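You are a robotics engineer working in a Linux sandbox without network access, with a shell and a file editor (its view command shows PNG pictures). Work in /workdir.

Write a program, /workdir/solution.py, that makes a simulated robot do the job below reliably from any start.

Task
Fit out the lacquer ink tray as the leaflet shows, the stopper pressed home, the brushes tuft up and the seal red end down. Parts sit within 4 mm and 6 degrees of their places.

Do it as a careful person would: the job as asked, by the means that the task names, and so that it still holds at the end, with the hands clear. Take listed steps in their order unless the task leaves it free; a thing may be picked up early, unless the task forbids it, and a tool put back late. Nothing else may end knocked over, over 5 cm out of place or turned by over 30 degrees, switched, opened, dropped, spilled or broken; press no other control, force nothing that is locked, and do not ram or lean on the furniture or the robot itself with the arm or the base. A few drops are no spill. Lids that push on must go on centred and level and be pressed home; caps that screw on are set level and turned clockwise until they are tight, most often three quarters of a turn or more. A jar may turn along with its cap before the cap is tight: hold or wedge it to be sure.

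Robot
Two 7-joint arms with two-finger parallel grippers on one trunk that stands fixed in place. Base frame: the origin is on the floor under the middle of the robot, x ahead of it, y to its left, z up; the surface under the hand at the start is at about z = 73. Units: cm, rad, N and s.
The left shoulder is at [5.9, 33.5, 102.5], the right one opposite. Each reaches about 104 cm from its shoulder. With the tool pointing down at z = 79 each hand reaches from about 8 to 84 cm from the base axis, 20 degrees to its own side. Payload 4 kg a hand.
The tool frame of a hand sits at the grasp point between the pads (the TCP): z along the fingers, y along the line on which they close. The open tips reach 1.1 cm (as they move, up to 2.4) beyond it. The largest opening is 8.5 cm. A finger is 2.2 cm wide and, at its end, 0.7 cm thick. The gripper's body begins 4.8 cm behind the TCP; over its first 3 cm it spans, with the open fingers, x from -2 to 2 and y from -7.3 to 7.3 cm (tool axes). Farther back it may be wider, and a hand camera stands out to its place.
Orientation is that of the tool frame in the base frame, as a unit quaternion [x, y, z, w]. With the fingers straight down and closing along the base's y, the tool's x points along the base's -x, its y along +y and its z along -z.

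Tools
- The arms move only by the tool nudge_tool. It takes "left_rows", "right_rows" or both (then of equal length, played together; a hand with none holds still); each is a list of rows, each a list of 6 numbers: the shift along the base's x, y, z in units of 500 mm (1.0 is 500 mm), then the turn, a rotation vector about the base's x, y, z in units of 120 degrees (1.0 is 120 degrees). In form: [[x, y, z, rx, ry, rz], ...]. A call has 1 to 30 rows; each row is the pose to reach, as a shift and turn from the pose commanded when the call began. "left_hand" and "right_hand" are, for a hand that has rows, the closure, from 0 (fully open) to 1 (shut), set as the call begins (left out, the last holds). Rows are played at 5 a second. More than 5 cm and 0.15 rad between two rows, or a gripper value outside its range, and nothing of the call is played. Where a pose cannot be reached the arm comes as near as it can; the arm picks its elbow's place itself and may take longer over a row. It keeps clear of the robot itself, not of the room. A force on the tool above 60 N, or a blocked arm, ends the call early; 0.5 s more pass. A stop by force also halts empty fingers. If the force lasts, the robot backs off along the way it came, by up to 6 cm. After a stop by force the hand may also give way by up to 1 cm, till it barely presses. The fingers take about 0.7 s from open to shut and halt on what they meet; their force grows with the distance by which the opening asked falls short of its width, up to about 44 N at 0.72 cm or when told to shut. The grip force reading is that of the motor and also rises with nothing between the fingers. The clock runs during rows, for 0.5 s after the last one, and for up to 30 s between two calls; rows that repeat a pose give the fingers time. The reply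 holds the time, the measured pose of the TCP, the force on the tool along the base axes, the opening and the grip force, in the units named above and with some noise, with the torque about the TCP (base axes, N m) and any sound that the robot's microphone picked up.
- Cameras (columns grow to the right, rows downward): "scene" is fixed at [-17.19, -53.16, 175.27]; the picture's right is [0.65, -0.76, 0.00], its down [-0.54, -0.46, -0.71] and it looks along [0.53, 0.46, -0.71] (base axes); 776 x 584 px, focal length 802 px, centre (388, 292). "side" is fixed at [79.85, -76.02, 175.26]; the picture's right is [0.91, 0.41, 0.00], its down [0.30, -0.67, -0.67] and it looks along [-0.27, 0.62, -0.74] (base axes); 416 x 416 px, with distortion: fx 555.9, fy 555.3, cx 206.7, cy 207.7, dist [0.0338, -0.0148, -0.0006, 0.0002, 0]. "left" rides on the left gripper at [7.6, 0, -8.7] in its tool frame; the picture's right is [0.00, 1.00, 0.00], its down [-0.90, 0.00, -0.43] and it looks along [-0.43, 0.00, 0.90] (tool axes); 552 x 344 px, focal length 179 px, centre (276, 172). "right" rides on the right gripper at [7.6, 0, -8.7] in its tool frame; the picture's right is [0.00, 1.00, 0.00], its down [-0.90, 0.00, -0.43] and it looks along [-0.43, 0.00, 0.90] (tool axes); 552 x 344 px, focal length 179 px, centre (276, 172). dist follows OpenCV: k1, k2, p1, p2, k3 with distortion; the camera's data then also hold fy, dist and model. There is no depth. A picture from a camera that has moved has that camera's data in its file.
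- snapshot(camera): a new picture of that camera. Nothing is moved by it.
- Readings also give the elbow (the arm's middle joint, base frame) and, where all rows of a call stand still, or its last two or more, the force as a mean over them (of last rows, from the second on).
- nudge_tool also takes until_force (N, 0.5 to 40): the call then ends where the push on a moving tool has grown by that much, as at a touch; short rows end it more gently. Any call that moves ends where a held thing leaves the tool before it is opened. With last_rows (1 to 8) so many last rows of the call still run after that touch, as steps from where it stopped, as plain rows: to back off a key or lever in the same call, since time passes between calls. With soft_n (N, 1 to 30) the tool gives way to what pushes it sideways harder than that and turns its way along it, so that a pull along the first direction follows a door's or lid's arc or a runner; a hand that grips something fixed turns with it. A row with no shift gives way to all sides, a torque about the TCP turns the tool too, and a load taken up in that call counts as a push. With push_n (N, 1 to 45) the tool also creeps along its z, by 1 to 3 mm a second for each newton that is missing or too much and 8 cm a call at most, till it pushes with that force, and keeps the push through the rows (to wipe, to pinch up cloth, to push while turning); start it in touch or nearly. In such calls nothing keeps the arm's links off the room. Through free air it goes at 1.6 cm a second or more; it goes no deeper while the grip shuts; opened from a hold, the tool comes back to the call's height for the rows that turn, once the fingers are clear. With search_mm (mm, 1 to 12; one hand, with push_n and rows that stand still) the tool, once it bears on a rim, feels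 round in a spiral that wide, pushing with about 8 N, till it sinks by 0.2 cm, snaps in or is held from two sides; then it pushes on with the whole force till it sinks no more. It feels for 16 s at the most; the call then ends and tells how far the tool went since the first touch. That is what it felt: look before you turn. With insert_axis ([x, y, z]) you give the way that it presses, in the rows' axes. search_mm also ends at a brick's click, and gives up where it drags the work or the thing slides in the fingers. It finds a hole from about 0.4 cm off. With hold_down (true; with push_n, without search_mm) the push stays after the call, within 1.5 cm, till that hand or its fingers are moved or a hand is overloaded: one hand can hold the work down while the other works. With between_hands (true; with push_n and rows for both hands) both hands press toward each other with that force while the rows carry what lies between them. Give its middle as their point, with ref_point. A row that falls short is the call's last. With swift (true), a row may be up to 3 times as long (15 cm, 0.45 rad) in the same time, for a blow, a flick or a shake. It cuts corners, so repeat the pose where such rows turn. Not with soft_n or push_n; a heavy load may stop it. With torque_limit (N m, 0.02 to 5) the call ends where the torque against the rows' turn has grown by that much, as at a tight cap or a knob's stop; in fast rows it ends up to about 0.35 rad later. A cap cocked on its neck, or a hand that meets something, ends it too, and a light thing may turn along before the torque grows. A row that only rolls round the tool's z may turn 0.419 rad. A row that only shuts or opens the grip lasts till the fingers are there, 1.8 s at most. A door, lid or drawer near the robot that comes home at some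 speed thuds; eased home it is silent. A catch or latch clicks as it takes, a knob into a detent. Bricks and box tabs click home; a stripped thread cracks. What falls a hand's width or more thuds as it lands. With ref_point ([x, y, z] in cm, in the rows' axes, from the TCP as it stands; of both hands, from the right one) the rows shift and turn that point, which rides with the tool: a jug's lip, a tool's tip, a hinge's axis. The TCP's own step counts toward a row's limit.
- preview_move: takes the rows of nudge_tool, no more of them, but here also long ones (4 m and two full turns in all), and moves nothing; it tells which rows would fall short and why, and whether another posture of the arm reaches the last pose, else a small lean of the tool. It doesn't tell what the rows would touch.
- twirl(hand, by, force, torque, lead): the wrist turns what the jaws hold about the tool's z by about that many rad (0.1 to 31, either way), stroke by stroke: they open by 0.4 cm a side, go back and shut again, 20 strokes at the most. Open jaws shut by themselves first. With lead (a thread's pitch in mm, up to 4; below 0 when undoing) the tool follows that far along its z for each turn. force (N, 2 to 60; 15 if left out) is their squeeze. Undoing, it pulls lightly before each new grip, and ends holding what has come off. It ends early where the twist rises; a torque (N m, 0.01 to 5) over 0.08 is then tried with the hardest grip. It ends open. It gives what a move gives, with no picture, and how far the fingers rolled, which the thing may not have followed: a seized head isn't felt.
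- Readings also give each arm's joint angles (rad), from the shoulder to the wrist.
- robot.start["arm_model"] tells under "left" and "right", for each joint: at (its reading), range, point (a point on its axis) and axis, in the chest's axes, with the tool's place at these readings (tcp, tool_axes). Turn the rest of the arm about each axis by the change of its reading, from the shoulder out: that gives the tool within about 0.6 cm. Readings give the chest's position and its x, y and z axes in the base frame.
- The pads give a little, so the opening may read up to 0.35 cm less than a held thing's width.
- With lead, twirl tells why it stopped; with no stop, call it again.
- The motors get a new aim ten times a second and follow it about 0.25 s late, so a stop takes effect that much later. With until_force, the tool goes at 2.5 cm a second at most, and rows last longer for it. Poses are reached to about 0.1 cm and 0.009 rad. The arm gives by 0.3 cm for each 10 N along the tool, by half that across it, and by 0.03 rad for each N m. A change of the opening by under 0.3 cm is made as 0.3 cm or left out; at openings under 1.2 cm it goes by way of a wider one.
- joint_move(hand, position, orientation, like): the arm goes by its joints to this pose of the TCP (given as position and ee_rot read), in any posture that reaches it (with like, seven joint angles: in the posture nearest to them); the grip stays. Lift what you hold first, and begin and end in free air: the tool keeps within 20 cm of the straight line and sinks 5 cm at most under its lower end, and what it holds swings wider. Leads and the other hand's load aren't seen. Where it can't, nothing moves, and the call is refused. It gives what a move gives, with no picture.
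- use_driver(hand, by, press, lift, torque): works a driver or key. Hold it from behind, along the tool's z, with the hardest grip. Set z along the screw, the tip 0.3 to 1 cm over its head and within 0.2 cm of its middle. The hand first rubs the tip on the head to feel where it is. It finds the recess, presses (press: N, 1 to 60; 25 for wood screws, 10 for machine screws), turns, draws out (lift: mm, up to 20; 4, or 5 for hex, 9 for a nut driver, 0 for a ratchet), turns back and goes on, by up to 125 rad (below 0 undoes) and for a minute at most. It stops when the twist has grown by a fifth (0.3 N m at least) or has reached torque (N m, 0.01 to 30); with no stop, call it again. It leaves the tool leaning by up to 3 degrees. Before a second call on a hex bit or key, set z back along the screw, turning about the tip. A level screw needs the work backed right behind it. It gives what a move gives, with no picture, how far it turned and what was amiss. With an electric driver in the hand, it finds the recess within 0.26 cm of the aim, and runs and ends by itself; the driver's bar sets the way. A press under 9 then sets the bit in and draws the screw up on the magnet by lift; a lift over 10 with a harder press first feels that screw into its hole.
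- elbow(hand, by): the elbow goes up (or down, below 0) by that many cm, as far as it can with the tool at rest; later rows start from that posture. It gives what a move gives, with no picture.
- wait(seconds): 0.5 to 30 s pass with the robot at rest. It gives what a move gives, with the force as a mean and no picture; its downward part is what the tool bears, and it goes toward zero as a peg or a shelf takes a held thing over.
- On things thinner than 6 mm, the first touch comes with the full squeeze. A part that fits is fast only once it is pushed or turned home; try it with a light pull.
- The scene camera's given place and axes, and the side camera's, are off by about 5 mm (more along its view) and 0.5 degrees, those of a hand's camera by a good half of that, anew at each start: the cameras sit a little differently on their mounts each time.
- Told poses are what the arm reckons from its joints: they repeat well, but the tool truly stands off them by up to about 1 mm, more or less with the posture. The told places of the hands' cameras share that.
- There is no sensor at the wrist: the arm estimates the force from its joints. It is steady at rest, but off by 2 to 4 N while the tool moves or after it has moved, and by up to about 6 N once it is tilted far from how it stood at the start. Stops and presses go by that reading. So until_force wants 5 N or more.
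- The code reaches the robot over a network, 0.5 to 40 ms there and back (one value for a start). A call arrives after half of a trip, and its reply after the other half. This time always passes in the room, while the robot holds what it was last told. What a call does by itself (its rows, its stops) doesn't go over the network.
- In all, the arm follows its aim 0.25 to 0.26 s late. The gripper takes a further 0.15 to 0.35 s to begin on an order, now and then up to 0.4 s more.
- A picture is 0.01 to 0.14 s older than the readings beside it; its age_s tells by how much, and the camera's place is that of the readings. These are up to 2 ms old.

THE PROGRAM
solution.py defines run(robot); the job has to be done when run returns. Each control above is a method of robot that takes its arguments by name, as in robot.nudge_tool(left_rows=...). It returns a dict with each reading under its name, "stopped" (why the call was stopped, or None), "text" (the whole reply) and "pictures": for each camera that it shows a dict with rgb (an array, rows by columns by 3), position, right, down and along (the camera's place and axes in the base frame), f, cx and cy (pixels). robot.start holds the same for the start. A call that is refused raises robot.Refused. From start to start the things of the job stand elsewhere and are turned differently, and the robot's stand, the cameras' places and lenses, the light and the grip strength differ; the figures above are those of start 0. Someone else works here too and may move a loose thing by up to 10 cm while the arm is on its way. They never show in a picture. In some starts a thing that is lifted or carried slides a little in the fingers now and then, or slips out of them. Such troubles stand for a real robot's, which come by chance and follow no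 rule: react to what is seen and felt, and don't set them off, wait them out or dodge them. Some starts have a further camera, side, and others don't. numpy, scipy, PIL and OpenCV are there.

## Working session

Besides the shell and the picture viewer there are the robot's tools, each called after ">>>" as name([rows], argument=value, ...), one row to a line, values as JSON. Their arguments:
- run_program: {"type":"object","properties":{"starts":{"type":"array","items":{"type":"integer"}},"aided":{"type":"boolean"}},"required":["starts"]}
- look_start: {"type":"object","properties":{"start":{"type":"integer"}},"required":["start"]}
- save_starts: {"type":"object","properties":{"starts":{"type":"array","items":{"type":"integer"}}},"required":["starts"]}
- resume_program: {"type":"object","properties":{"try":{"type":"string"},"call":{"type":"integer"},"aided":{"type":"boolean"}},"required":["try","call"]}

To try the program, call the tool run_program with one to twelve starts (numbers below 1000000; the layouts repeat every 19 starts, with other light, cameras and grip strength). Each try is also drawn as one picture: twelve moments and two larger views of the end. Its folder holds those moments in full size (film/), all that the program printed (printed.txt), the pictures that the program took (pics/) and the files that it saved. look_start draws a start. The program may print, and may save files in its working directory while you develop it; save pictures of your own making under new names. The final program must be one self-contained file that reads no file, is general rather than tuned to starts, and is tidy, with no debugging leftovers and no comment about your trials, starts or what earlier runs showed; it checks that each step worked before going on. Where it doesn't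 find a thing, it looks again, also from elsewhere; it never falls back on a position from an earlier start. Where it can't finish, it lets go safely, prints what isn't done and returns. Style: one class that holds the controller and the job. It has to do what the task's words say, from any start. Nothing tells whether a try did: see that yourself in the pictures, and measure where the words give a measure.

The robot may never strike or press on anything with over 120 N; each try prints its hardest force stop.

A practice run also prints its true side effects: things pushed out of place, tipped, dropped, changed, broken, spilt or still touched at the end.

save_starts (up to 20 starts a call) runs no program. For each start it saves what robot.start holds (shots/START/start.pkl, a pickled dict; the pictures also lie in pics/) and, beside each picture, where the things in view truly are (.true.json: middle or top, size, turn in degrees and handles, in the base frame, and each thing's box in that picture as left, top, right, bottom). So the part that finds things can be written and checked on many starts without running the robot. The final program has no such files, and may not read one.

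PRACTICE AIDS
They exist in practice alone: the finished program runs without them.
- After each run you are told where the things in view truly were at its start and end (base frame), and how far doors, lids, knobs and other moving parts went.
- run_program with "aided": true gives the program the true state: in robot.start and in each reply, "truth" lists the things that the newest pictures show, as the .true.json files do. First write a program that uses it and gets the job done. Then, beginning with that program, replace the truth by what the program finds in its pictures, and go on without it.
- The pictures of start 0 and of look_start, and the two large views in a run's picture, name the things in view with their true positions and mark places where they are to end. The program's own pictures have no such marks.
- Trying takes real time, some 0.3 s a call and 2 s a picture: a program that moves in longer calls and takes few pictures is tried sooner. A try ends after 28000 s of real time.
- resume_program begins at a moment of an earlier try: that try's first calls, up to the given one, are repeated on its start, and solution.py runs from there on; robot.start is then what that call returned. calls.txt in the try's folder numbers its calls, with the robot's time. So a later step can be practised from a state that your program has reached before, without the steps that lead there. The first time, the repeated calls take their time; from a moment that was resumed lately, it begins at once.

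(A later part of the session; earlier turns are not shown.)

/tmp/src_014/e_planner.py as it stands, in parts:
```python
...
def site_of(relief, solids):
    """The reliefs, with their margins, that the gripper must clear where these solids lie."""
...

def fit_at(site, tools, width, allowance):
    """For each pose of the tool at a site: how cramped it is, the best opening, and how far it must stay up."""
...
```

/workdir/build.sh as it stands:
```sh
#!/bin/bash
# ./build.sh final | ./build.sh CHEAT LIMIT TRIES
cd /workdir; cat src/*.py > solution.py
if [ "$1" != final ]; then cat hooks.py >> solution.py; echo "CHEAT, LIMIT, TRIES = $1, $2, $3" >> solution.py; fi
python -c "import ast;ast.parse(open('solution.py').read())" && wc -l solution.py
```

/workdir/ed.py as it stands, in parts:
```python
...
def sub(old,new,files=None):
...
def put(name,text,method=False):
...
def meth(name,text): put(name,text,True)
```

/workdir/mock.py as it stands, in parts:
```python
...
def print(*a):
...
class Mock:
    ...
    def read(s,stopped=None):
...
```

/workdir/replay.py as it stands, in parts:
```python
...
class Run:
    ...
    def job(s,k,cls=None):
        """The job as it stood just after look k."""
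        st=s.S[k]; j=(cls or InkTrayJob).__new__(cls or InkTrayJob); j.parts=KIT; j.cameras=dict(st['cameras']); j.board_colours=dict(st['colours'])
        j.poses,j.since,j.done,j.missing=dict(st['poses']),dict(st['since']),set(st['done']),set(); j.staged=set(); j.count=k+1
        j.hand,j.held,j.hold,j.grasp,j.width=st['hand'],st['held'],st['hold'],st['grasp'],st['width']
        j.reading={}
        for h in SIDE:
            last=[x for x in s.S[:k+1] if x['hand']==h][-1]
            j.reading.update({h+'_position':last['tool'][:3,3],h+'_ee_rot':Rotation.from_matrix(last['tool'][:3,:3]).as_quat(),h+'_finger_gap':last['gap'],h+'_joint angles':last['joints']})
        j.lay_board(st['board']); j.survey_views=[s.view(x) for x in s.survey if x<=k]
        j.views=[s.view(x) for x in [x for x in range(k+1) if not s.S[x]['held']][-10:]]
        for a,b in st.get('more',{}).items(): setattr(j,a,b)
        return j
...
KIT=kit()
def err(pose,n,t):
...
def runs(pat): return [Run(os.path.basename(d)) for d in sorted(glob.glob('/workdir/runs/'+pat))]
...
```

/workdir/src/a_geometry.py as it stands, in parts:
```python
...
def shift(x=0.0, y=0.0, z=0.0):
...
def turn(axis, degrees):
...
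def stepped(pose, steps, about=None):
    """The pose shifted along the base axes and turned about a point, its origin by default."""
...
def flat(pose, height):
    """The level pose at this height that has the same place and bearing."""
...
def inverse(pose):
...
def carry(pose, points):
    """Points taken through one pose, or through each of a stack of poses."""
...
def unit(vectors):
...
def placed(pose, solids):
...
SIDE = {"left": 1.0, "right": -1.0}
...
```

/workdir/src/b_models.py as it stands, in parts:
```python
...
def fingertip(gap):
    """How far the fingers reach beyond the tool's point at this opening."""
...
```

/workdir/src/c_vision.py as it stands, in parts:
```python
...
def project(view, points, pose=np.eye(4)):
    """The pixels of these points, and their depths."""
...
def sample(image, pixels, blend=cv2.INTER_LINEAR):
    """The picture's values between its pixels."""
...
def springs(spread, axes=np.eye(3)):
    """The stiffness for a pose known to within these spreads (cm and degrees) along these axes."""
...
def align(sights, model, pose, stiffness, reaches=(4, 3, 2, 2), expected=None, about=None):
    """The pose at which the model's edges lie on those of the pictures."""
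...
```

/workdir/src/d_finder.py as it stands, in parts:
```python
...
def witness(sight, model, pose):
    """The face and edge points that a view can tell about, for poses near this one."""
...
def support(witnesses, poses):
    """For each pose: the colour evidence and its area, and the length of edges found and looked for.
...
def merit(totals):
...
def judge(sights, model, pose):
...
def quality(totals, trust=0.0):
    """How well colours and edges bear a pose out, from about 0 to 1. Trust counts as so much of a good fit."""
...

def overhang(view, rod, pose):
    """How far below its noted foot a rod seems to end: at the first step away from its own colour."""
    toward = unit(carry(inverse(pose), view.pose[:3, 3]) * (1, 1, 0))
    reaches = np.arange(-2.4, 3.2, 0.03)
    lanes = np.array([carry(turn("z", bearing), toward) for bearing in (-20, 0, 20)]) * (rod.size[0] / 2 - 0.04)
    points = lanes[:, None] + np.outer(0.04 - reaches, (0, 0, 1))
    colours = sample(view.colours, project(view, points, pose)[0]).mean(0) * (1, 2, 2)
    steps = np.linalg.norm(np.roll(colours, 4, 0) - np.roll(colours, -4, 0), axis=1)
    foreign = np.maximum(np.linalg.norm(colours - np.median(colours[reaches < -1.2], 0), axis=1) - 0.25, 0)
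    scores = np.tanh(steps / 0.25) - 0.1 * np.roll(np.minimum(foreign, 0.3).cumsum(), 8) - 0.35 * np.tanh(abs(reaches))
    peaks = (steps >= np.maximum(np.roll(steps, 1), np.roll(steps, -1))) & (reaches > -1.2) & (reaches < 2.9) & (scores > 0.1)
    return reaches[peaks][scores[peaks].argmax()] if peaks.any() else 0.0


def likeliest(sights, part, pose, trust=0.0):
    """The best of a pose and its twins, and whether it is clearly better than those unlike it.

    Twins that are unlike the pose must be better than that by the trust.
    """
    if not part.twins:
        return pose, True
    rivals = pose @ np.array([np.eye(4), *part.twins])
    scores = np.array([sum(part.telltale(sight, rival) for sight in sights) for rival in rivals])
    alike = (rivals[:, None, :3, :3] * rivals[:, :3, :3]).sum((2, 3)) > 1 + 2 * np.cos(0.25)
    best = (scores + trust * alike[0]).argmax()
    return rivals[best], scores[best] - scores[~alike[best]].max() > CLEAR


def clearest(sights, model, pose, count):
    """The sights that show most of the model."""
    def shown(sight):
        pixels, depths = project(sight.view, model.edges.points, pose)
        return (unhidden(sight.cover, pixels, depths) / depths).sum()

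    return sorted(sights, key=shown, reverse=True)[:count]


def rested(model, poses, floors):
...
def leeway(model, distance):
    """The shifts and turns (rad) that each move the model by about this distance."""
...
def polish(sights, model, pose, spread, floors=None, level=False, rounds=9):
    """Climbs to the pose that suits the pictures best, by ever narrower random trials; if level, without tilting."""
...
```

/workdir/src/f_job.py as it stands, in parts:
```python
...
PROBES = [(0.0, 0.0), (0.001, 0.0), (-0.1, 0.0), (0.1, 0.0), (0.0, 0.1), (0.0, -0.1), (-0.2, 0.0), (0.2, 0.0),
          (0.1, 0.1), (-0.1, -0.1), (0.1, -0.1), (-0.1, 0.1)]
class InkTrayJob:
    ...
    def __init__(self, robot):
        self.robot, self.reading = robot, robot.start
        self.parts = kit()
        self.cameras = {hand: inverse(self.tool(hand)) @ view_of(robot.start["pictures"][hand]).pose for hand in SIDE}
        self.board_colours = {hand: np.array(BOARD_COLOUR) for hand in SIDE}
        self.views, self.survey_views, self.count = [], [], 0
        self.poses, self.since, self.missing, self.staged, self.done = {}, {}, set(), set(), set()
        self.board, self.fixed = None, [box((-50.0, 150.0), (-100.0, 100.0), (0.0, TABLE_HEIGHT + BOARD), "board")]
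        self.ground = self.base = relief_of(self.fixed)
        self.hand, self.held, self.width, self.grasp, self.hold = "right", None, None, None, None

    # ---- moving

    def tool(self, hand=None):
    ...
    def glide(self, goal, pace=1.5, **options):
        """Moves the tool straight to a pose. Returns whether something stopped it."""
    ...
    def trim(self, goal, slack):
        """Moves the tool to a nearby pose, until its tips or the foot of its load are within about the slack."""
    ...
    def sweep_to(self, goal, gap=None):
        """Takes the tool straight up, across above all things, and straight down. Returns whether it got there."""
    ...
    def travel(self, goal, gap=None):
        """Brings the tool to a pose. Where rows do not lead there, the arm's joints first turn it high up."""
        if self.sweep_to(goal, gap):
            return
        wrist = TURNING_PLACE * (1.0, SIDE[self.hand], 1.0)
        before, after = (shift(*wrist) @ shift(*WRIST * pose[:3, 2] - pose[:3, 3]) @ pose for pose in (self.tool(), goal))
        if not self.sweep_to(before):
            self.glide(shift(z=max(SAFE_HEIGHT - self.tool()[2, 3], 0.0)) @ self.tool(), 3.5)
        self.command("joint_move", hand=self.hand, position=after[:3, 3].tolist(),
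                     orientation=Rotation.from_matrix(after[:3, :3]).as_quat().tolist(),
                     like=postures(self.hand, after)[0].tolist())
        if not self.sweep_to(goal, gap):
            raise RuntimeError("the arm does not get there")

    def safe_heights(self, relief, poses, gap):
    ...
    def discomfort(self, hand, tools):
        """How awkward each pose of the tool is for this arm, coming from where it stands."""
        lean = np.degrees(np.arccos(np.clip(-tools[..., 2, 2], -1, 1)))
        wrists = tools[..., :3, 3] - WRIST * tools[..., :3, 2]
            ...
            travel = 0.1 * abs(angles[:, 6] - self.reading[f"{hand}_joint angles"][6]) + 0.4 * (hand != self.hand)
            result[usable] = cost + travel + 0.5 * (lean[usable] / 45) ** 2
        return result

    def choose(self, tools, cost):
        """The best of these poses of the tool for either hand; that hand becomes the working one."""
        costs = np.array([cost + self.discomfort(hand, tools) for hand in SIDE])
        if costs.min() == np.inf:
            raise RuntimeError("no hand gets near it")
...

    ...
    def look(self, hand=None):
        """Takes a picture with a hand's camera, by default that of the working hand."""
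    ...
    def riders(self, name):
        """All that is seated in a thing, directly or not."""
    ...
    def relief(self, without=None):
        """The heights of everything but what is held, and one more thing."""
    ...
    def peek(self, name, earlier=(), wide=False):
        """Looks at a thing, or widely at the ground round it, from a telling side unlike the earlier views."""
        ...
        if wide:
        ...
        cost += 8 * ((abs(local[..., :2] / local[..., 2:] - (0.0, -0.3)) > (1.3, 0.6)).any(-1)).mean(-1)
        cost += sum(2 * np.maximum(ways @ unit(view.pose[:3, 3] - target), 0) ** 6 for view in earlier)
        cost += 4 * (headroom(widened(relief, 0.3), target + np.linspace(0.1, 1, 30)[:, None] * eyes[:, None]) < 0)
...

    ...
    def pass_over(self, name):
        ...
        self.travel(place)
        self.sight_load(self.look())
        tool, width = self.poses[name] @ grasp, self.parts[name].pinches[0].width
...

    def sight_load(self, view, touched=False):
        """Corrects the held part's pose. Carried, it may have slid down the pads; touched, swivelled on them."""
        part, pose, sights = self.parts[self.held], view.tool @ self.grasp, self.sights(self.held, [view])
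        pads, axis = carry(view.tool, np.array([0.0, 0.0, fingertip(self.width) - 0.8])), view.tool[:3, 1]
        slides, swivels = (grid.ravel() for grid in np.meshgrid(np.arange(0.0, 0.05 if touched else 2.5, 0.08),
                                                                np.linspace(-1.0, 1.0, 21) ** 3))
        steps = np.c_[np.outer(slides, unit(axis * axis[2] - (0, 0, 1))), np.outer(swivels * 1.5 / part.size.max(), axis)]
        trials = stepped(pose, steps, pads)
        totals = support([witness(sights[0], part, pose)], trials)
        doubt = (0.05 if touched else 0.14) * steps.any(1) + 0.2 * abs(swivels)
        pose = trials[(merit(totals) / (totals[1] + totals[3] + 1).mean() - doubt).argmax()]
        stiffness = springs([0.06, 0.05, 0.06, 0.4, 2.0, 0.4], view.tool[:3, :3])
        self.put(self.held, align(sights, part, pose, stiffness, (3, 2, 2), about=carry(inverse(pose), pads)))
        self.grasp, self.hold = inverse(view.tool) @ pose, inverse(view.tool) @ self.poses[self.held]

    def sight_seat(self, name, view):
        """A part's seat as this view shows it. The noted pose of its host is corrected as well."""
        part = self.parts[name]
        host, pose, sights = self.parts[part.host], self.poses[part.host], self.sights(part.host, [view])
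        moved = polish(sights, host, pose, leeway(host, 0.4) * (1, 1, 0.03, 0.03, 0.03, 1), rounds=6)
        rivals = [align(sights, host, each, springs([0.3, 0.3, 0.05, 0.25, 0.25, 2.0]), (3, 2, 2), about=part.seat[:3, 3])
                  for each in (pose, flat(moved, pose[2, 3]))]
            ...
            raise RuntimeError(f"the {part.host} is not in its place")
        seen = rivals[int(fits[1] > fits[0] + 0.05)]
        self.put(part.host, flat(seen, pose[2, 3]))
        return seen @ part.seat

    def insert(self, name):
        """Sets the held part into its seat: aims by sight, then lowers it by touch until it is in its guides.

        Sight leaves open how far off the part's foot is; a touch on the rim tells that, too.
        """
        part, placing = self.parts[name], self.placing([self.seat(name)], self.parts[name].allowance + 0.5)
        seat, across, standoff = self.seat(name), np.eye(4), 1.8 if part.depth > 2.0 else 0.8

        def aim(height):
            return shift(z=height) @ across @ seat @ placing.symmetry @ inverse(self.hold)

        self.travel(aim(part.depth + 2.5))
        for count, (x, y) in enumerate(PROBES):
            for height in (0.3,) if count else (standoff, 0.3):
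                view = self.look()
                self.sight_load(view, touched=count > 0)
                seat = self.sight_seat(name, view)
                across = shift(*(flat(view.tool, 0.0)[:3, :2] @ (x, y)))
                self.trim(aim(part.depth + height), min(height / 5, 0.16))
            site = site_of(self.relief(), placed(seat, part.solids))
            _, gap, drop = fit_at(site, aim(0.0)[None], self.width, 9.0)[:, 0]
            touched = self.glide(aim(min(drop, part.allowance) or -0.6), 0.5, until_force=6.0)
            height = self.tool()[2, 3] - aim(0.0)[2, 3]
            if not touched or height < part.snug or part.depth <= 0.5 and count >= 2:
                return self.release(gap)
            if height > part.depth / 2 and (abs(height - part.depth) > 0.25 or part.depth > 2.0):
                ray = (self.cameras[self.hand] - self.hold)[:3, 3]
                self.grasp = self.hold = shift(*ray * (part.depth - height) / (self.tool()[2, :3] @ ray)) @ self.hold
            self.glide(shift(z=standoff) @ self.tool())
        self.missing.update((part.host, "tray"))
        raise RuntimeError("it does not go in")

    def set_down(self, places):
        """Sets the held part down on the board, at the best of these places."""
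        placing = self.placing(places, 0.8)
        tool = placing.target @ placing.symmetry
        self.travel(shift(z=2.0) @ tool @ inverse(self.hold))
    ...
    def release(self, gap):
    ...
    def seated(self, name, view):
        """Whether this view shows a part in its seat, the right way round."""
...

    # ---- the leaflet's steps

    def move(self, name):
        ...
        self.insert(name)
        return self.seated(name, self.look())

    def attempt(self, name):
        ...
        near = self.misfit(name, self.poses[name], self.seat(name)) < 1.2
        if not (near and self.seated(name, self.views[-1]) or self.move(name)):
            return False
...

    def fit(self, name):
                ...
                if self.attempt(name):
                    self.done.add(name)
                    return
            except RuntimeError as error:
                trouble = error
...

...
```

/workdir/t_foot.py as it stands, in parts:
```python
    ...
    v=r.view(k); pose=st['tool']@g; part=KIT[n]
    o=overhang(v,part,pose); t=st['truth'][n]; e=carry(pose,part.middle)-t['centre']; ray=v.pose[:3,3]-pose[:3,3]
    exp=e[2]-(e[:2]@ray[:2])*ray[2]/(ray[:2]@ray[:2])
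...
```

```bash
cd /workdir && cp -r src src_bak_017 && cat > e1.py <<'EOF'
from ed import *
put('overhang', '''
def overhang(view, rod, pose):
    """How far below its noted foot a rod seems to end: at the first step away from its own colour."""
    toward = unit(carry(inverse(pose), view.pose[:3, 3]) * (1, 1, 0))
    reaches = np.arange(-2.4, 3.2, 0.03)
    lanes = np.array([carry(turn("z", bearing), toward) for bearing in (-20, 0, 20)]) * (rod.size[0] / 2 - 0.04)
    points = lanes[:, None] + np.outer(0.04 - reaches, (0, 0, 1))
    colours = sample(view.colours, project(view, points, pose)[0]).mean(0) * (1, 2, 2)
    steps = np.linalg.norm(np.roll(colours, 4, 0) - np.roll(colours, -4, 0), axis=1)
    foreign = np.maximum(np.linalg.norm(colours - np.median(colours[reaches < -1.2], 0), axis=1) - 0.25, 0)
    scores = np.tanh(steps / 0.25) - 0.1 * np.roll(np.minimum(foreign, 0.3).cumsum(), 8) - 0.35 * np.tanh(abs(reaches))
    peaks = (steps >= np.maximum(np.roll(steps, 1), np.roll(steps, -1))) & (reaches > -1.2) & (reaches < 2.9) & (scores > 0.1)
    return reaches[peaks][scores[peaks].argmax()] if peaks.any() else 0.0


def footed(view, rod, pose, touched):
    """The pose of a held, upright rod with its foot where the view shows it.

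    A foot that shows far too low has slid down the pads. Otherwise it is mostly nearer or farther than noted,
    and wholly so once a touch has told its height.
    """
    reach, ray = overhang(view, rod, pose), (view.pose - pose)[:3, 3]
    share = 1.0 if touched else 0.85 * (reach < 0.55)
    return shift(*reach * (share * ray / max(ray[2], 3.0) * (1, 1, 0) - (0, 0, 1 - share))) @ pose


def slipped(sight, part, pose, pads, touched):
    """The likeliest pose of a held part. Carried, it may have slid down the pads; touched, swivelled on them."""
    axis = sight.view.tool[:3, 1]
    slides, swivels = (grid.ravel() for grid in np.meshgrid(np.arange(0.0, 0.05 if touched else 2.5, 0.08),
                                                            np.linspace(-1.0, 1.0, 21) ** 3))
    steps = np.c_[np.outer(slides, unit(axis * axis[2] - (0, 0, 1))), np.outer(swivels * 1.5 / part.size.max(), axis)]
    trials = stepped(pose, steps, pads)
    totals = support([witness(sight, part, pose)], trials)
    doubt = (0.05 if touched else 0.14) * steps.any(1) + 0.2 * abs(swivels)
    return trials[(merit(totals) / (totals[1] + totals[3] + 1).mean() - doubt).argmax()]
''')
meth('sight_load', '''
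    def sight_load(self, view, touched=False):
        """Corrects the held part's pose by this view."""
        part, pose, sights = self.parts[self.held], view.tool @ self.grasp, self.sights(self.held, [view])
        pads = carry(view.tool, np.array([0.0, 0.0, fingertip(self.width) - 0.8]))
        if pose[2, 2] * part.size[2] > 10.0:
            pose, spread = footed(view, part, pose, touched), [0.01, 0.05, 0.01, 0.4, 0.01, 0.4]
        else:
            pose, spread = slipped(sights[0], part, pose, pads, touched), [0.06, 0.05, 0.06, 0.4, 2.0, 0.4]
        stiffness = springs(spread, view.tool[:3, :3])
        self.put(self.held, align(sights, part, pose, stiffness, (3, 2, 2), about=carry(inverse(pose), pads)))
        self.grasp, self.hold = inverse(view.tool) @ pose, inverse(view.tool) @ self.poses[self.held]

    def gain(self, name, view, poses):
        """How much better this view bears out the second pose than the first, for a thing with all that is in it."""
        totals = np.zeros((2, 4))
        for each in (name, *self.riders(name)):
            sights, place = self.sights(each, [view]), inverse(self.poses[name]) @ self.poses[each]
            totals += [judge(sights, self.parts[each], pose @ place) for pose in poses]
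        return quality(totals[1], trust=12.0) - quality(totals[0], trust=12.0)
''')
sub('''        seen = rivals[int(fits[1] > fits[0] + 0.05)]
''','''        seen = rivals[int(fits[1] > fits[0] + 0.05 and self.gain(part.host, view, rivals) > 0.02)]
''')
meth('insert', '''
    def insert(self, name):
        """Sets the held part into its seat: aims by sight, then lowers it by touch until it is in its guides.

        The foot of a tall part is first seen from where it shows clear of its hole. Sight leaves open how far off
        that foot is; a touch on the rim tells that, too.
        """
        part, placing = self.parts[name], self.placing([self.seat(name)], self.parts[name].allowance + 0.5)
        seat, across, tall = self.seat(name), np.eye(4), part.depth > 2.0

        def aim(height):
            return shift(z=height) @ across @ seat @ placing.symmetry @ inverse(self.hold)

        self.travel(aim(part.depth + 2.5))
        ray = (self.tool() @ (self.cameras[self.hand] - self.hold))[:3, 3]
        standoff = np.clip(1.5 * tall * ray[2] / np.hypot(*ray[:2]), 0.8, 2.0)
        for count, (x, y) in enumerate(PROBES):
            for height in (0.3,) if count else (standoff, 0.3):
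                view = self.look()
                self.sight_load(view, touched=count > 0)
                seat = self.sight_seat(name, view)
                across = shift(*(flat(view.tool, 0.0)[:3, :2] @ (x, y)))
                self.trim(aim(part.depth + height), min(height / 5, 0.16))
            site = site_of(self.relief(), placed(seat, part.solids))
            _, gap, drop = fit_at(site, aim(0.0)[None], self.width, 9.0)[:, 0]
            touched = self.glide(aim(min(drop, part.allowance) or -0.6), 0.5, until_force=6.0)
            height = self.tool()[2, 3] - aim(0.0)[2, 3]
            if not touched or height < part.snug or part.depth <= 0.5 and count >= 2:
                return self.release(gap)
            if height > (part.depth / 2 if tall else part.depth + 0.25):
                way = ray / ray[2] if tall else np.array([0.0, 0.0, 1.0])
                self.grasp = self.hold = shift(*(part.depth - height) * way @ self.tool()[:3, :3]) @ self.hold
            self.glide(shift(z=standoff) @ self.tool())
        self.missing.update((part.host, "tray"))
        raise RuntimeError("it does not go in")
''')
sub('''        self.hand, self.held, self.width, self.grasp, self.hold = "right", None, None, None, None
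''','''        self.hand, self.held, self.width, self.grasp, self.hold = "right", None, None, None, None
        self.handicaps = dict.fromkeys(SIDE, 0.0)
''')
sub('''        if not self.sweep_to(goal, gap):
            raise RuntimeError("the arm does not get there")''','''        if not self.sweep_to(goal, gap):
            self.handicaps[self.hand] += 1.5
            raise RuntimeError("the arm does not get there")''')
sub('''            result[usable] = cost + travel + 0.5 * (lean[usable] / 45) ** 2''','''            result[usable] = cost + travel + 0.5 * (lean[usable] / 45) ** 2 + self.handicaps[hand]''')
sub('''        costs = np.array([cost + self.discomfort(hand, tools) for hand in SIDE])
''','''        costs = np.array([cost + self.discomfort(hand, tools) + 2 * np.isinf(self.discomfort(hand, shift(z=12.0) @ tools))
                          for hand in SIDE])
''')
sub('''                    self.done.add(name)
                    return''','''                    self.done.add(name)
                    self.handicaps = dict.fromkeys(SIDE, 0.0)
                    return''')
sub('''2 * np.maximum(ways @ unit(view.pose[:3, 3] - target), 0) ** 6''','''2 * (ways @ unit(view.pose[:3, 3] - target)) ** 6''')
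sub('''    # ---- the leaflet's steps
''','''    def sits(self, name, view):
        """Whether a part is in its seat. A brush may lean along the view, so it is looked at from the side too."""
        return self.seated(name, view) and ("brush" not in name or self.seated(name, self.peek(name, [view])))

    # ---- the leaflet's steps
''')
sub('''        return self.seated(name, self.look())
''','''        return self.sits(name, self.look())
''')
sub('''near and self.seated(name, self.views[-1])''','''near and self.sits(name, self.views[-1])''')
EOF
./py e1.py && sed -i 's/j.staged=set(); j.count=k+1/j.staged=set(); j.count=k+1; j.handicaps=dict.fromkeys(SIDE,0.0)/' replay.py && cat t_foot.py dev.py py; cat lg.sh; grep -n "seat \[" runs/016_start49/log.txt | awk 'NR>18 && NR<45' | cut -c1-150
```

```text
from replay import *
import sys
ims=[];labels=[];rows=[]
for r in runs(sys.argv[1]):
  if not os.path.exists(r.dir+'/states.pkl'): continue
  for k,st in enumerate(r.S):
    n=st['held']
    if not n or 'brush' not in n or st['tag']!='insert': continue
    if r.S[k-1]['tag']!='insert': first=k; g=st['grasp']
    if k-first>1: continue
    v=r.view(k); pose=st['tool']@g; part=KIT[n]
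    o=overhang(v,part,pose); t=st['truth'][n]; e=carry(pose,part.middle)-t['centre']; ray=v.pose[:3,3]-pose[:3,3]
    exp=e[2]-(e[:2]@ray[:2])*ray[2]/(ray[:2]@ray[:2])
    rows.append((n[:2],o,exp,k-first))
    if abs(o-exp)>.25 or abs(o)>.3:
        ims.append(crop(v,pose[:3,3],2.5,190,[(part,shift(z=-o)@pose)],gain=.6)); labels.append('%s %d %.2f %.2f'%(r.name[2]+r.name[9:],k,o,exp))
  r.cache.clear()
for n in ('ba','bl','re'):
    a=np.array([x[1:] for x in rows if x[0]==n]); print(n,len(a),'median o %.2f  o-exp median %.2f mad %.2f'%(np.median(a[:,0]),np.median(a[:,0]-a[:,1]),np.median(abs(a[:,0]-a[:,1]-np.median(a[:,0]-a[:,1])))),'zeros',(a[:,0]==0).sum())
sheet(ims[:48],cols=8,labels=labels[:48])
import pickle,time,sys,glob,os
os.environ.setdefault('OMP_NUM_THREADS','1'); os.environ.setdefault('OPENBLAS_NUM_THREADS','1')
from truth import SHORT,load as load_truth
from mont import mont
for f in sorted(glob.glob('/workdir/src/*.py')): exec(compile(open(f).read(),f,'exec'))
cv2.setNumThreads(1)
np.set_printoptions(precision=2,suppress=True,linewidth=200)
NAME={'short':'short divider','long':'long divider','stone':'inkstone','stick':'ink stick','bamboo':'bamboo brush','black':'black brush','red':'red brush','ink tray':'tray'}
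def nm(n): n=SHORT.get(n,n); return NAME.get(n,n)
def toolpose(r,h):
    T=shift(*r[h+'_position']); T[:3,:3]=Rotation.from_quat(r[h+'_ee_rot']).as_matrix(); return T
def mkview(v,k=0):
    w=view_of(v['pic']); w.rgb=v['pic']['rgb']; w.hand=v['cam']; w.tag=v['tag']; w.number=k
    w.tool=toolpose(v['read'],w.hand); w.gap=v['read'][w.hand+'_finger_gap']; w.truth={nm(t['name']):t for t in v['truth'] or []}; w.read=v['read']
    return w
def load_raw(run): return pickle.load(open(f'/workdir/runs/{run}/views.pkl','rb'))
def load_views(run): return [mkview(v,k) for k,v in enumerate(load_raw(run)['views'])]
def tpose(t): return shift(t['centre'][0],t['centre'][1],t['foot_top_z'][0])@turn('z',t['yaw'])
def overlay(w,items,box=None,s=4,gain=0.7,pad=12):
    P=[]
    for model,pose in items:
        sh=outline(model,pose,w.pose[:3,3]); P.append(project(w,carry(pose,model.edges.points[sh]))[0])
    P=np.vstack(P)
    if box is None:
        lo=np.clip(P.min(0)-pad,0,[540,330]).astype(int); hi=np.clip(P.max(0)+pad,lo+8,[552,344]).astype(int); box=(*lo,*hi)
    im=w.rgb[box[1]:box[3],box[0]:box[2],::-1]
    if s>20: s=s/max(im.shape[:2])
    im=cv2.resize((255*(im/255.)**gain).astype(np.uint8),None,fx=s,fy=s,interpolation=cv2.INTER_CUBIC)
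    for p in (P-box[:2]+0.5)*s-0.5:
        if abs(p).max()<5000: cv2.circle(im,(int(round(p[0])),int(round(p[1]))),1,(0,255,0),-1)
    return im
#!/bin/bash
cd /workdir; PYTHONPATH=/workdir:$PYTHONPATH exec python "$@"
#!/bin/bash
# lg.sh run from to [grep -v pattern]
awk -v a=$2 -v b=$3 '$1>=a && $1<=b' /workdir/runs/$1/log.txt | grep -v -E "${4:-travel|look }" | sed -E 's/ +/ /g; s/\[ /[/g; s/the force on the tool changed by as much as a/FORCE/; s/ \[\]$//; s/\{.until_force.: ([0-9]+).0\}/u\1/; s/ T \[[^]]*\]//' | cut -c1-${W:-150}
222:  259   seat [0.69 0.69] [0.   0.02 0.02] [-0.02  0.09  0.04] err [-0.01  0.05 -0.03] yaw 0.2 tilt 0.0/0
242:  283   seat [0.69 0.69] [ 0.05 -0.02 -0.  ] [-0.05  0.03  0.51] err [0.03 0.02 0.06] yaw 0.0 tilt 0.0/0
246:  285   seat [0.65 0.66] [-0.03  0.03 -0.01] [-0.08  0.02  0.03] err [-0.    0.05  0.06] yaw 0.0 tilt 0.0/0
251:  292   seat [0.55 0.54] [ 0.01 -0.05  0.  ] [ 0.04 -0.    0.07] err [0.   0.   0.06] yaw 0.0 tilt 0.0/0
291:  351   seat [0.68 0.67] [0.05 0.05 0.02] [ 0.06 -0.02  0.24] err [0.06 0.03 0.06] yaw -0.4 tilt 0.0/0
295:  353   seat [0.66 0.66] [-0.01  0.01  0.03] [ 0.1  -0.05  0.51] err [0.06 0.04 0.06] yaw 0.1 tilt 0.0/0
300:  361   seat [0.68 0.68] [0.03 0.01 0.03] [ 0.08 -0.01  0.2 ] err [0.08 0.05 0.06] yaw 0.3 tilt 0.0/0
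317:  380   seat [0.61 0.6 ] [-0.07 -0.03  0.04] [ 0.11 -0.01  1.05] err [0.01 0.13 0.06] yaw 1.4 tilt 0.0/0
322:  385   seat [0.69 0.69] [ 0.04 -0.04  0.05] [-0.06 -0.01 -0.04] err [ 0.02  0.01 -0.03] yaw 0.1 tilt 0.0/0
341:  408   seat [0.83 0.83] [ 0.06 -0.    0.02] [-0.   -0.   -0.22] err [0.01 0.01 0.03] yaw 0.3 tilt 0.0/0
345:  409   seat [0.84 0.84] [ 0.01 -0.02  0.01] [ 0.   -0.   -0.14] err [ 0.02 -0.01  0.03] yaw 0.2 tilt 0.0/0
350:  419   seat [0.81 0.82] [-0.01  0.01  0.04] [ 0.   -0.06  0.14] err [ 0.01 -0.    0.03] yaw 0.4 tilt 0.0/0
369:  436   seat [0.52 0.56] [ 0.05 -0.03  0.02] [ 0.04 -0.08 -0.12] err [ 0.09 -0.02 -0.03] yaw 0.0 tilt 0.0/0
373:  438   seat [0.54 0.61] [0.3  0.06 0.01] [ 0.07 -0.03  0.21] err [ 0.36  0.05 -0.03] yaw 0.2 tilt 0.0/0
379:  442   seat [0.54 0.64] [ 0.4  -0.04  0.02] [ 0.11 -0.03 -0.18] err [ 0.78  0.01 -0.03] yaw 0.0 tilt 0.0/0
385:  448   seat [0.42 0.62] [0.94 0.02 0.01] [ 0.11 -0.04  0.16] err [ 1.7   0.03 -0.03] yaw 0.2 tilt 0.0/0
391:  455   seat [0.38 0.51] [0.85 0.04 0.02] [ 0.11 -0.02  0.08] err [ 2.55  0.07 -0.03] yaw 0.3 tilt 0.0/0
397:  461   seat [0.26 0.51] [ 1.31 -0.06  0.01] [ 0.06 -0.01 -0.24] err [ 3.88  0.01 -0.03] yaw 0.0 tilt 0.0/0
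403:  467   seat [0.12 0.41] [1.38 0.07 0.01] [ 0.04 -0.01 -1.05] err [ 5.39  0.08 -0.03] yaw -1.0 tilt 0.0/0
409:  472   seat [0.33 0.55] [ 1.05 -0.03  0.01] [ 0.04 -0.01  1.29] err [ 6.29  0.05 -0.03] yaw 0.3 tilt 0.0/0
415:  477   seat [0.36 0.52] [ 0.94 -0.04  0.01] [ 0.08 -0.01 -0.18] err [ 7.25  0.01 -0.03] yaw 0.1 tilt 0.0/0
421:  482   seat [0.25 0.51] [ 1.02  0.   -0.  ] [-0.    0.   -0.15] err [ 8.28  0.01 -0.03] yaw -0.1 tilt 0.0/0
427:  490   seat [0.2  0.42] [ 0.87 -0.06 -0.  ] [-0.01  0.   -0.2 ] err [ 9.17 -0.06 -0.03] yaw -0.3 tilt 0.0/0
433:  495   seat [0.31 0.5 ] [ 0.81  0.07 -0.  ] [-0.01 -0.03  0.29] err [ 9.95  0.01 -0.03] yaw 0.0 tilt 0.0/0
439:  499   seat [0.35 0.35] [ 0. -0. -0.] [0.03 0.   0.08] err [ 9.95  0.01 -0.03] yaw 0.1 tilt 0.0/0
474:  562   seat [0.57 0.57] [0.01 0.   0.  ] [-0.   -0.04  0.06] err [0.05 0.01 0.01] yaw 0.1 tilt 0.0/0
```

```bash
cd /workdir && cat > t_gain.py <<'EOF'
from replay import *
import sys
for r in runs(sys.argv[1]):
  if not os.path.exists(r.dir+'/states.pkl'): continue
  L=open(r.dir+'/log.txt').read().split('\n'); k=None; ks=[]
  for l in L:
    w=l.split()
    if len(w)>2 and w[1]=='look': k=int(w[2])
    if len(w)>3 and w[1]=='seat':
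        q=[float(x) for x in l.split('[')[1].split(']')[0].split()]
        if len(q)==2 and q[1]>q[0]+0.04: ks.append(k)
  for k in ks[:7]:
    st=r.S[k]; name=st['name']; j=r.job(k); v=r.view(k); part=KIT[name]
    if j.held: j.sight_load(v)
    host,pose,sights=KIT[part.host],j.poses[part.host],j.sights(part.host,[v])
    moved = polish(sights, host, pose, leeway(host, 0.4) * (1, 1, 0.03, 0.03, 0.03, 1), rounds=6)
    rivals = [align(sights, host, each, springs([0.3, 0.3, 0.05, 0.25, 0.25, 2.0]), (3, 2, 2), about=part.seat[:3, 3]) for each in (pose, flat(moved, pose[2, 3]))]
    fits = [quality(judge(sights, host, rival), trust=12.0) for rival in rivals]
    t=st['truth'].get(part.host)
    if fits[1]>fits[0]+.05: print(r.name[2:],k,name[:6],part.host,np.array(fits),'gain %.3f'%j.gain(part.host,v,rivals),len(j.riders(part.host)),*[err(x,part.host,t).split(' t')[0] for x in rivals])
  r.cache.clear()
EOF
./py t_gain.py '01[4-6]_*'
```

```text
4_start24 104 ink st rest [0.61 0.72] gain 0.199 1 [ 0.08 -0.01  0.1 ] y-0.5 [-0.   -0.1  -0.01] y-0.2
4_start35 51 inksto tray [0.53 0.65] gain 0.119 2 [ 0.   -0.28 -0.07] y-0.4 [ 0.22 -0.27 -0.12] y0.1
4_start35 54 inksto tray [0.52 0.63] gain 0.106 2 [ 0.2   0.07 -0.05] y0.4 [ 0.2  -0.34 -0.04] y0.3
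4_start35 56 inksto tray [0.57 0.67] gain 0.101 2 [ 0.24  0.07 -0.04] y0.3 [ 0.24 -0.29 -0.07] y0.4
4_start35 62 rest tray [0.6  0.66] gain 0.053 3 [ 0.25  0.01 -0.04] y0.3 [ 0.02  0.03 -0.02] y0.5
4_start35 102 stand tray [0.52 0.58] gain 0.024 9 [-0.01  0.65 -0.01] y0.2 [-0.01  0.29  0.01] y0.2
4_start35 104 stand tray [0.47 0.53] gain -0.010 9 [-0.05  0.02  0.03] y0.6 [-0.04  0.43 -0.07] y0.3
4_start36 37 rest tray [0.61 0.67] gain 0.027 3 [ 0.04  0.06 -0.  ] y-0.2 [ 0.28 -0.03 -0.08] y-0.8
4_start36 114 inksto tray [0.6  0.66] gain -0.003 14 [ 0.07  0.12 -0.03] y-0.1 [ 0.2   0.13 -0.07] y-0.2
5_start35 95 lid pot [0.51 0.59] gain 0.135 1 [0.09 0.14 0.1 ] y0.0 [-0.14  0.01  0.1 ] y0.0
5_start38 183 ink st rest [0.49 0.7 ] gain 0.260 1 [-0.04  0.08  0.19] y0.4 [ 0.17 -0.06  0.06] y-0.1
6_start38 91 inksto tray [0.48 0.53] gain -0.040 14 [ 0.    0.08 -0.05] y-0.1 [ 0.43  0.07 -0.03] y-0.2
6_start38 92 lid pot [0.46 0.51] gain -0.093 1 [0.49 0.21 0.07] y0.0 [ 0.79 -0.09  0.07] y0.0
6_start38 95 lid pot [0.24 0.48] gain 0.238 0 [ 0.74 -0.21  0.07] y0.0 [-0.11 -0.03  0.06] y0.0
6_start38 98 droppe tray [0.28 0.58] gain 0.068 14 [ 0.46  0.05 -0.06] y-0.2 [-0.02  0.03 -0.02] y0.1
6_start40 95 ink st rest [0.42 0.77] gain 0.348 1 [0.03 0.26 0.05] y0.1 [ 0.03 -0.04  0.03] y-0.0
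6_start49 66 stand tray [0.54 0.61] gain -0.027 9 [0.08 0.03 0.01] y-0.0 [ 0.36  0.04 -0.01] y0.2
6_start49 67 stand tray [0.54 0.64] gain -0.026 9 [0.36 0.03 0.  ] y0.2 [0.78 0.   0.01] y0.0
6_start49 68 stand tray [0.42 0.62] gain -0.014 9 [0.74 0.02 0.03] y-0.1 [ 1.7   0.03 -0.  ] y0.2
6_start49 69 stand tray [0.38 0.51] gain -0.019 9 [1.53 0.04 0.02] y-0.0 [2.55 0.07 0.  ] y0.3
6_start49 70 stand tray [0.26 0.51] gain -0.014 9 [2.44 0.03 0.01] y0.1 [ 3.88  0.01 -0.01] y0.0
6_start49 71 stand tray [0.12 0.41] gain -0.098 9 [ 3.9   0.07 -0.01] y-0.1 [ 5.39  0.08 -0.02] y-1.0
6_start49 72 stand tray [0.33 0.55] gain -0.011 9 [ 5.52  0.03 -0.01] y0.2 [ 6.29  0.05 -0.01] y0.3
6_start51 22 long d tray [0.63 0.72] gain 0.134 1 [0.22 0.11 0.06] y0.6 [0.01 0.11 0.06] y0.6
```

```bash
cd /workdir && ./build.sh False 1400 5
```

```text
2091 solution.py
```

>>> run_program(starts=[45,49,53,58,62,67], aided=true)

```text
start 45: the program ran to its end; ended at 705 s after 419 calls; force stops 0; side effects: none; picture: runs/018_start45/film.png
truly, at the start (base frame, cm): short divider middle [66.5, -29.4, 74.6], turned -4.0 degrees; long divider middle [79.0, -8.0, 74.6], turned -90.0 degrees; purple inkstone middle [52.8, 9.5, 75.1], turned -75.0 degrees; ink stick rest middle [51.0, 21.5, 75.1], turned 39.0 degrees; vermilion ink stick middle [73.7, 8.2, 75.2], turned -23.0 degrees; copper water dropper middle [65.1, 6.3, 75.6], turned 156.0 degrees; seal paste pot middle [68.1, -39.9, 75.1], turned 107.0 degrees; blue porcelain lid middle [50.6, -40.2, 75.2], turned 140.0 degrees; walnut brush stand middle [60.0, -23.0, 75.7], turned -90.0 degrees; bamboo writing brush middle [75.0, -25.0, 83.8], turned -90.0 degrees; black writing brush middle [75.0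, -31.0, 83.0], turned -90.0 degrees; red writing brush middle [75.0, -37.0, 82.1], turned -90.0 degrees; green stone seal middle [56.7, -34.1, 77.0], turned 12.0 degrees; brass stopper middle [62.8, 15.8, 74.6], turned -62.0 degrees; lacquer ink tray middle [61.0, -8.0, 74.9], turned -90.0 degrees; ink kit board middle [65.0, -8.0, 75.0], turned -90.0 degrees
truly, at the end (base frame, cm): short divider middle [63.5, -5.6, 75.2], turned -90.0 degrees; long divider middle [61.1, -5.6, 75.2], turned 0.0 degrees; purple inkstone middle [57.8, -8.9, 75.7], turned -90.0 degrees; ink stick rest middle [57.7, -2.4, 75.7], turned 90.0 degrees; vermilion ink stick middle [57.7, -2.4, 77.1], turned -90.0 degrees; copper water dropper middle [66.8, -9.1, 76.2], turned -90.0 degrees; seal paste pot middle [66.8, -2.5, 75.7], turned -178.0 degrees; blue porcelain lid middle [66.8, -2.5, 77.7], turned -175.0 degrees; walnut brush stand middle [60.8, -14.5, 76.3], turned -90.0 degrees; bamboo writing brush middle [67.1, -14.5, 84.9], turned -90.0 degrees; black writing brush middle [62.9, -14.5, 84.1], turned -76.0 degrees; red writing brush middle [58.7, -14.5, 83.2], turned -60.0 degrees; green stone seal middle [54.5, -14.4, 78.5], turned 0.0 degrees; brass stopper middle [66.8, -9.0, 78.4], turned 80.0 degrees; striped cloth middle [66.5, 41.3, 75.7], its own corners [[76.4, 46.1, 74.8], [79.6, 41.6, 74.4], [57.5, 29.5, 73.0], [56.9, 46.4, 73.0]], 29% lying open; cloth box middle [60.0, 76.5, 75.5], turned -90.0 degrees
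The ink tray is fitted out.
7 events, t 704.5 cpu 121

start 49: the program ran to its end; ended at 708 s after 412 calls; force stops 0; side effects: none; picture: runs/018_start49/film.png
truly, at the start (base frame, cm): short divider middle [55.0, -3.0, 74.6], turned -90.0 degrees; long divider middle [59.0, -3.0, 74.6], turned -90.0 degrees; purple inkstone middle [37.5, 13.5, 75.1], turned -90.0 degrees; ink stick rest middle [38.9, 25.9, 75.1], turned -48.0 degrees; vermilion ink stick middle [51.5, 18.2, 74.6], turned 93.0 degrees; copper water dropper middle [57.9, 28.6, 75.6], turned 98.0 degrees; seal paste pot middle [36.0, -24.7, 75.1], turned 83.0 degrees; blue porcelain lid middle [45.4, -28.0, 75.2], turned 136.0 degrees; walnut brush stand middle [40.0, -18.0, 75.7], turned -90.0 degrees; bamboo writing brush middle [55.0, -20.0, 83.8], turned -90.0 degrees; black writing brush middle [55.0, -26.0, 83.0], turned -90.0 degrees; red writing brush middle [55.0, -32.0, 82.1], turned -90.0 degrees; green stone seal middle [29.1, -32.8, 77.0], turned 79.0 degrees; brass stopper middle [60.5, 13.7, 74.6], turned 5.0 degrees; lacquer ink tray middle [41.0, -3.0, 74.9], turned -90.0 degrees; ink kit board middle [45.0, -3.0, 75.0], turned -90.0 degrees
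truly, at the end (base frame, cm): short divider middle [43.6, -0.6, 75.2], turned -90.0 degrees; long divider middle [41.1, -0.6, 75.2], turned 0.0 degrees; purple inkstone middle [37.7, -3.9, 75.7], turned -90.0 degrees; ink stick rest middle [37.8, 2.5, 75.7], turned -90.0 degrees; vermilion ink stick middle [37.8, 2.5, 77.1], turned -90.0 degrees; copper water dropper middle [46.8, -3.9, 76.2], turned -90.0 degrees; seal paste pot middle [46.9, 2.6, 75.7], turned 97.0 degrees; blue porcelain lid middle [46.9, 2.5, 77.7], turned 151.0 degrees; walnut brush stand middle [40.9, -9.5, 76.3], turned -90.0 degrees; bamboo writing brush middle [47.2, -9.5, 84.9], turned -75.0 degrees; black writing brush middle [42.9, -9.5, 84.1], turned -15.0 degrees; red writing brush middle [38.7, -9.5, 83.2], turned 75.0 degrees; green stone seal middle [34.6, -9.4, 78.5], turned -90.0 degrees; brass stopper middle [46.8, -3.8, 78.4], turned -161.0 degrees; striped cloth middle [46.5, 46.3, 75.7], its own corners [[56.4, 51.1, 74.8], [59.6, 46.6, 74.4], [37.5, 34.5, 73.0], [36.9, 51.4, 73.0]], 29% lying open; cloth box middle [40.0, 81.5, 75.5], turned -90.0 degrees
The ink tray is fitted out.
7 events, t 708.3 cpu 131

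start 53: the program ran to its end; ended at 751 s after 438 calls; force stops 0; side effects: none; picture: runs/018_start53/film.png
truly, at the start (base frame, cm): short divider middle [70.0, 7.0, 74.6], turned -90.0 degrees; long divider middle [74.0, 7.0, 74.6], turned -90.0 degrees; purple inkstone middle [49.2, 23.3, 75.1], turned 11.0 degrees; ink stick rest middle [47.3, 34.1, 75.1], turned 85.0 degrees; vermilion ink stick middle [76.1, 35.8, 74.7], turned -27.0 degrees; copper water dropper middle [67.0, 35.7, 75.6], turned 76.0 degrees; seal paste pot middle [65.4, -14.9, 75.1], turned 85.0 degrees; blue porcelain lid middle [52.2, -24.7, 75.2], turned 2.0 degrees; walnut brush stand middle [55.0, -8.0, 75.7], turned -90.0 degrees; bamboo writing brush middle [70.0, -10.0, 83.8], turned -90.0 degrees; black writing brush middle [70.0, -16.0, 83.0], turned -90.0 degrees; red writing brush middle [70.0, -22.0, 82.1], turned -90.0 degrees; green stone seal middle [42.8, -12.0, 76.1], turned 126.0 degrees; brass stopper middle [65.3, 27.2, 74.6], turned 152.0 degrees; lacquer ink tray middle [56.0, 7.0, 74.9], turned -90.0 degrees; ink kit board middle [60.0, 7.0, 75.0], turned -90.0 degrees
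truly, at the end (base frame, cm): short divider middle [58.6, 9.3, 75.2], turned -90.0 degrees; long divider middle [56.1, 9.3, 75.2], turned 0.0 degrees; purple inkstone middle [52.8, 6.1, 75.7], turned -90.0 degrees; ink stick rest middle [52.8, 12.6, 75.7], turned 90.0 degrees; vermilion ink stick middle [52.7, 12.6, 77.1], turned -90.0 degrees; copper water dropper middle [61.8, 6.2, 76.2], turned -90.0 degrees; seal paste pot middle [61.8, 12.5, 75.7], turned 85.0 degrees; blue porcelain lid middle [61.9, 12.5, 77.7], turned 16.0 degrees; walnut brush stand middle [56.0, 0.4, 76.3], turned -90.0 degrees; bamboo writing brush middle [62.3, 0.4, 84.9], turned -90.0 degrees; black writing brush middle [58.1, 0.3, 84.1], turned -31.0 degrees; red writing brush middle [53.9, 0.4, 83.2], turned 105.0 degrees; green stone seal middle [49.7, 0.4, 78.5], turned 89.0 degrees; brass stopper middle [61.8, 6.3, 78.4], turned -128.0 degrees; striped cloth middle [61.5, 56.3, 75.7], its own corners [[71.4, 61.1, 74.8], [74.6, 56.6, 74.4], [52.5, 44.5, 73.0], [51.9, 61.4, 73.0]], 29% lying open
The ink tray is fitted out.
14 events, t 751.3 cpu 138

start 58: the program ran to its end; ended at 653 s after 383 calls; force stops 0; side effects: none; picture: runs/018_start58/film.png
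truly, at the start (base frame, cm): short divider middle [60.0, 2.0, 74.6], turned -90.0 degrees; long divider middle [64.0, 2.0, 74.6], turned -90.0 degrees; purple inkstone middle [42.5, 18.5, 75.1], turned -90.0 degrees; ink stick rest middle [38.4, 31.5, 75.1], turned 82.0 degrees; vermilion ink stick middle [64.6, 18.1, 74.6], turned -7.0 degrees; copper water dropper middle [57.0, 32.4, 75.6], turned 42.0 degrees; seal paste pot middle [34.9, -21.8, 75.1], turned 76.0 degrees; blue porcelain lid middle [46.3, -23.5, 75.2], turned 115.0 degrees; walnut brush stand middle [45.0, -13.0, 75.7], turned -90.0 degrees; bamboo writing brush middle [60.0, -15.0, 83.8], turned -90.0 degrees; black writing brush middle [60.0, -21.0, 83.0], turned -90.0 degrees; red writing brush middle [60.0, -27.0, 82.1], turned -90.0 degrees; green stone seal middle [60.4, -30.7, 77.0], turned 11.0 degrees; brass stopper middle [50.9, 23.8, 74.6], turned 105.0 degrees; lacquer ink tray middle [46.0, 2.0, 74.9], turned -90.0 degrees; ink kit board middle [50.0, 2.0, 75.0], turned -90.0 degrees
truly, at the end (base frame, cm): short divider middle [48.5, 4.5, 75.2], turned -90.0 degrees; long divider middle [46.1, 4.5, 75.2], turned 0.0 degrees; purple inkstone middle [42.9, 1.3, 75.7], turned -89.0 degrees; ink stick rest middle [42.8, 7.6, 75.7], turned -90.0 degrees; vermilion ink stick middle [42.8, 7.6, 77.1], turned -90.0 degrees; copper water dropper middle [51.7, 1.1, 76.2], turned -89.0 degrees; seal paste pot middle [51.9, 7.6, 75.7], turned 90.0 degrees; blue porcelain lid middle [51.9, 7.6, 77.7], turned 144.0 degrees; walnut brush stand middle [45.9, -4.5, 76.3], turned -90.0 degrees; bamboo writing brush middle [52.2, -4.5, 84.9], turned -75.0 degrees; black writing brush middle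 [47.9, -4.5, 84.1], turned -46.0 degrees; red writing brush middle [43.7, -4.4, 83.2], turned 75.0 degrees; green stone seal middle [39.5, -4.4, 78.5], turned 179.0 degrees; brass stopper middle [51.7, 1.2, 78.4], turned -128.0 degrees; striped cloth middle [51.5, 51.3, 75.7], its own corners [[61.4, 56.1, 74.8], [64.6, 51.6, 74.4], [42.5, 39.5, 73.0], [41.9, 56.4, 73.0]], 29% lying open
The ink tray is fitted out.
8 events, t 653.4 cpu 124

start 62: the program ran to its end; ended at 747 s after 421 calls; force stops 1, the hardest at 60 N; side effects: none; picture: runs/018_start62/film.png
truly, at the start (base frame, cm): short divider middle [77.4, 25.6, 74.4], turned -1.0 degrees; long divider middle [74.0, 2.0, 74.6], turned -90.0 degrees; purple inkstone middle [55.9, 19.9, 75.1], turned -75.0 degrees; ink stick rest middle [47.3, 31.5, 75.1], turned -137.0 degrees; vermilion ink stick middle [57.6, 32.6, 74.6], turned 160.0 degrees; copper water dropper middle [65.8, 29.4, 75.6], turned 71.0 degrees; seal paste pot middle [58.8, -31.6, 75.0], turned 147.0 degrees; blue porcelain lid middle [61.2, -18.0, 75.2], turned -138.0 degrees; walnut brush stand middle [56.5, -10.7, 75.7], turned -90.0 degrees; bamboo writing brush middle [70.0, -15.0, 83.8], turned -90.0 degrees; black writing brush middle [70.0, -21.0, 83.0], turned -90.0 degrees; red writing brush middle [70.0, -27.0, 82.1], turned -90.0 degrees; green stone seal middle [73.8, -29.5, 77.0], turned 112.0 degrees; brass stopper middle [69.7, 1.9, 74.6], turned -47.0 degrees; lacquer ink tray middle [56.0, 2.0, 74.9], turned -90.0 degrees; ink kit board middle [60.0, 2.0, 75.0], turned -90.0 degrees
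truly, at the end (base frame, cm): short divider middle [58.5, 4.4, 75.2], turned -90.0 degrees; long divider middle [56.0, 4.5, 75.2], turned 0.0 degrees; purple inkstone middle [52.8, 1.1, 75.7], turned -90.0 degrees; ink stick rest middle [52.7, 7.6, 75.7], turned -90.0 degrees; vermilion ink stick middle [52.8, 7.6, 77.1], turned -90.0 degrees; copper water dropper middle [61.8, 1.0, 76.2], turned -89.0 degrees; seal paste pot middle [61.8, 7.6, 75.7], turned -129.0 degrees; blue porcelain lid middle [61.7, 7.6, 77.7], turned -124.0 degrees; walnut brush stand middle [56.2, -4.4, 76.3], turned -90.0 degrees; bamboo writing brush middle [62.4, -4.4, 84.9], turned -90.0 degrees; black writing brush middle [58.3, -4.4, 84.1], turned -90.0 degrees; red writing brush middle [54.1, -4.4, 83.2], turned 105.0 degrees; green stone seal middle [49.9, -4.4, 78.5], turned 180.0 degrees; brass stopper middle [61.8, 1.1, 78.4], turned 112.0 degrees; striped cloth middle [61.5, 51.3, 75.7], its own corners [[71.4, 56.1, 74.8], [74.6, 51.6, 74.4], [52.5, 39.5, 73.0], [51.9, 56.4, 73.0]], 29% lying open
The ink tray is fitted out.
10 events, t 747.4 cpu 137

start 67: the program ran to its end; ended at 742 s after 400 calls; force stops 0; side effects: none; picture: runs/018_start67/film.png
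truly, at the start (base frame, cm): short divider middle [58.2, 6.5, 74.6], turned 91.0 degrees; long divider middle [64.0, 2.0, 74.6], turned -90.0 degrees; purple inkstone middle [38.1, 16.3, 75.1], turned -85.0 degrees; ink stick rest middle [43.0, 32.8, 75.1], turned 26.0 degrees; vermilion ink stick middle [52.6, 28.2, 74.6], turned -40.0 degrees; copper water dropper middle [33.3, 30.2, 75.5], turned 6.0 degrees; seal paste pot middle [35.2, -28.6, 75.1], turned -178.0 degrees; blue porcelain lid middle [50.8, -32.5, 74.8], turned 87.0 degrees; walnut brush stand middle [45.0, -13.0, 75.7], turned -90.0 degrees; bamboo writing brush middle [60.0, -15.0, 83.8], turned -90.0 degrees; black writing brush middle [60.0, -21.0, 83.0], turned -90.0 degrees; red writing brush middle [60.0, -27.0, 82.1], turned -90.0 degrees; green stone seal middle [57.6, -23.9, 77.0], turned 4.0 degrees; brass stopper middle [30.3, 23.4, 73.7], turned -122.0 degrees; lacquer ink tray middle [46.0, 2.0, 74.9], turned -90.0 degrees; ink kit board middle [50.0, 2.0, 75.0], turned -90.0 degrees
truly, at the end (base frame, cm): short divider middle [48.6, 4.4, 75.2], turned 90.0 degrees; long divider middle [46.1, 4.4, 75.2], turned 0.0 degrees; purple inkstone middle [42.8, 1.3, 75.7], turned -90.0 degrees; ink stick rest middle [42.9, 7.6, 75.7], turned -90.0 degrees; vermilion ink stick middle [42.8, 7.7, 77.1], turned -90.0 degrees; copper water dropper middle [51.7, 1.2, 76.2], turned -90.0 degrees; seal paste pot middle [51.9, 7.5, 75.7], turned -178.0 degrees; blue porcelain lid middle [51.9, 7.5, 77.7], turned 148.0 degrees; walnut brush stand middle [46.1, -4.6, 76.3], turned -90.0 degrees; bamboo writing brush middle [52.3, -4.7, 84.9], turned -75.0 degrees; black writing brush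 middle [48.1, -4.6, 84.1], turned -45.0 degrees; red writing brush middle [44.0, -4.5, 83.2], turned 90.0 degrees; green stone seal middle [39.8, -4.6, 78.5], turned 180.0 degrees; brass stopper middle [51.7, 1.3, 78.4], turned 55.0 degrees; striped cloth middle [51.5, 51.3, 75.7], its own corners [[61.4, 56.1, 74.8], [64.6, 51.6, 74.5], [42.5, 39.5, 73.0], [41.9, 56.4, 73.0]], 29% lying open
The ink tray is fitted out.
9 events, t 741.5 cpu 130
```

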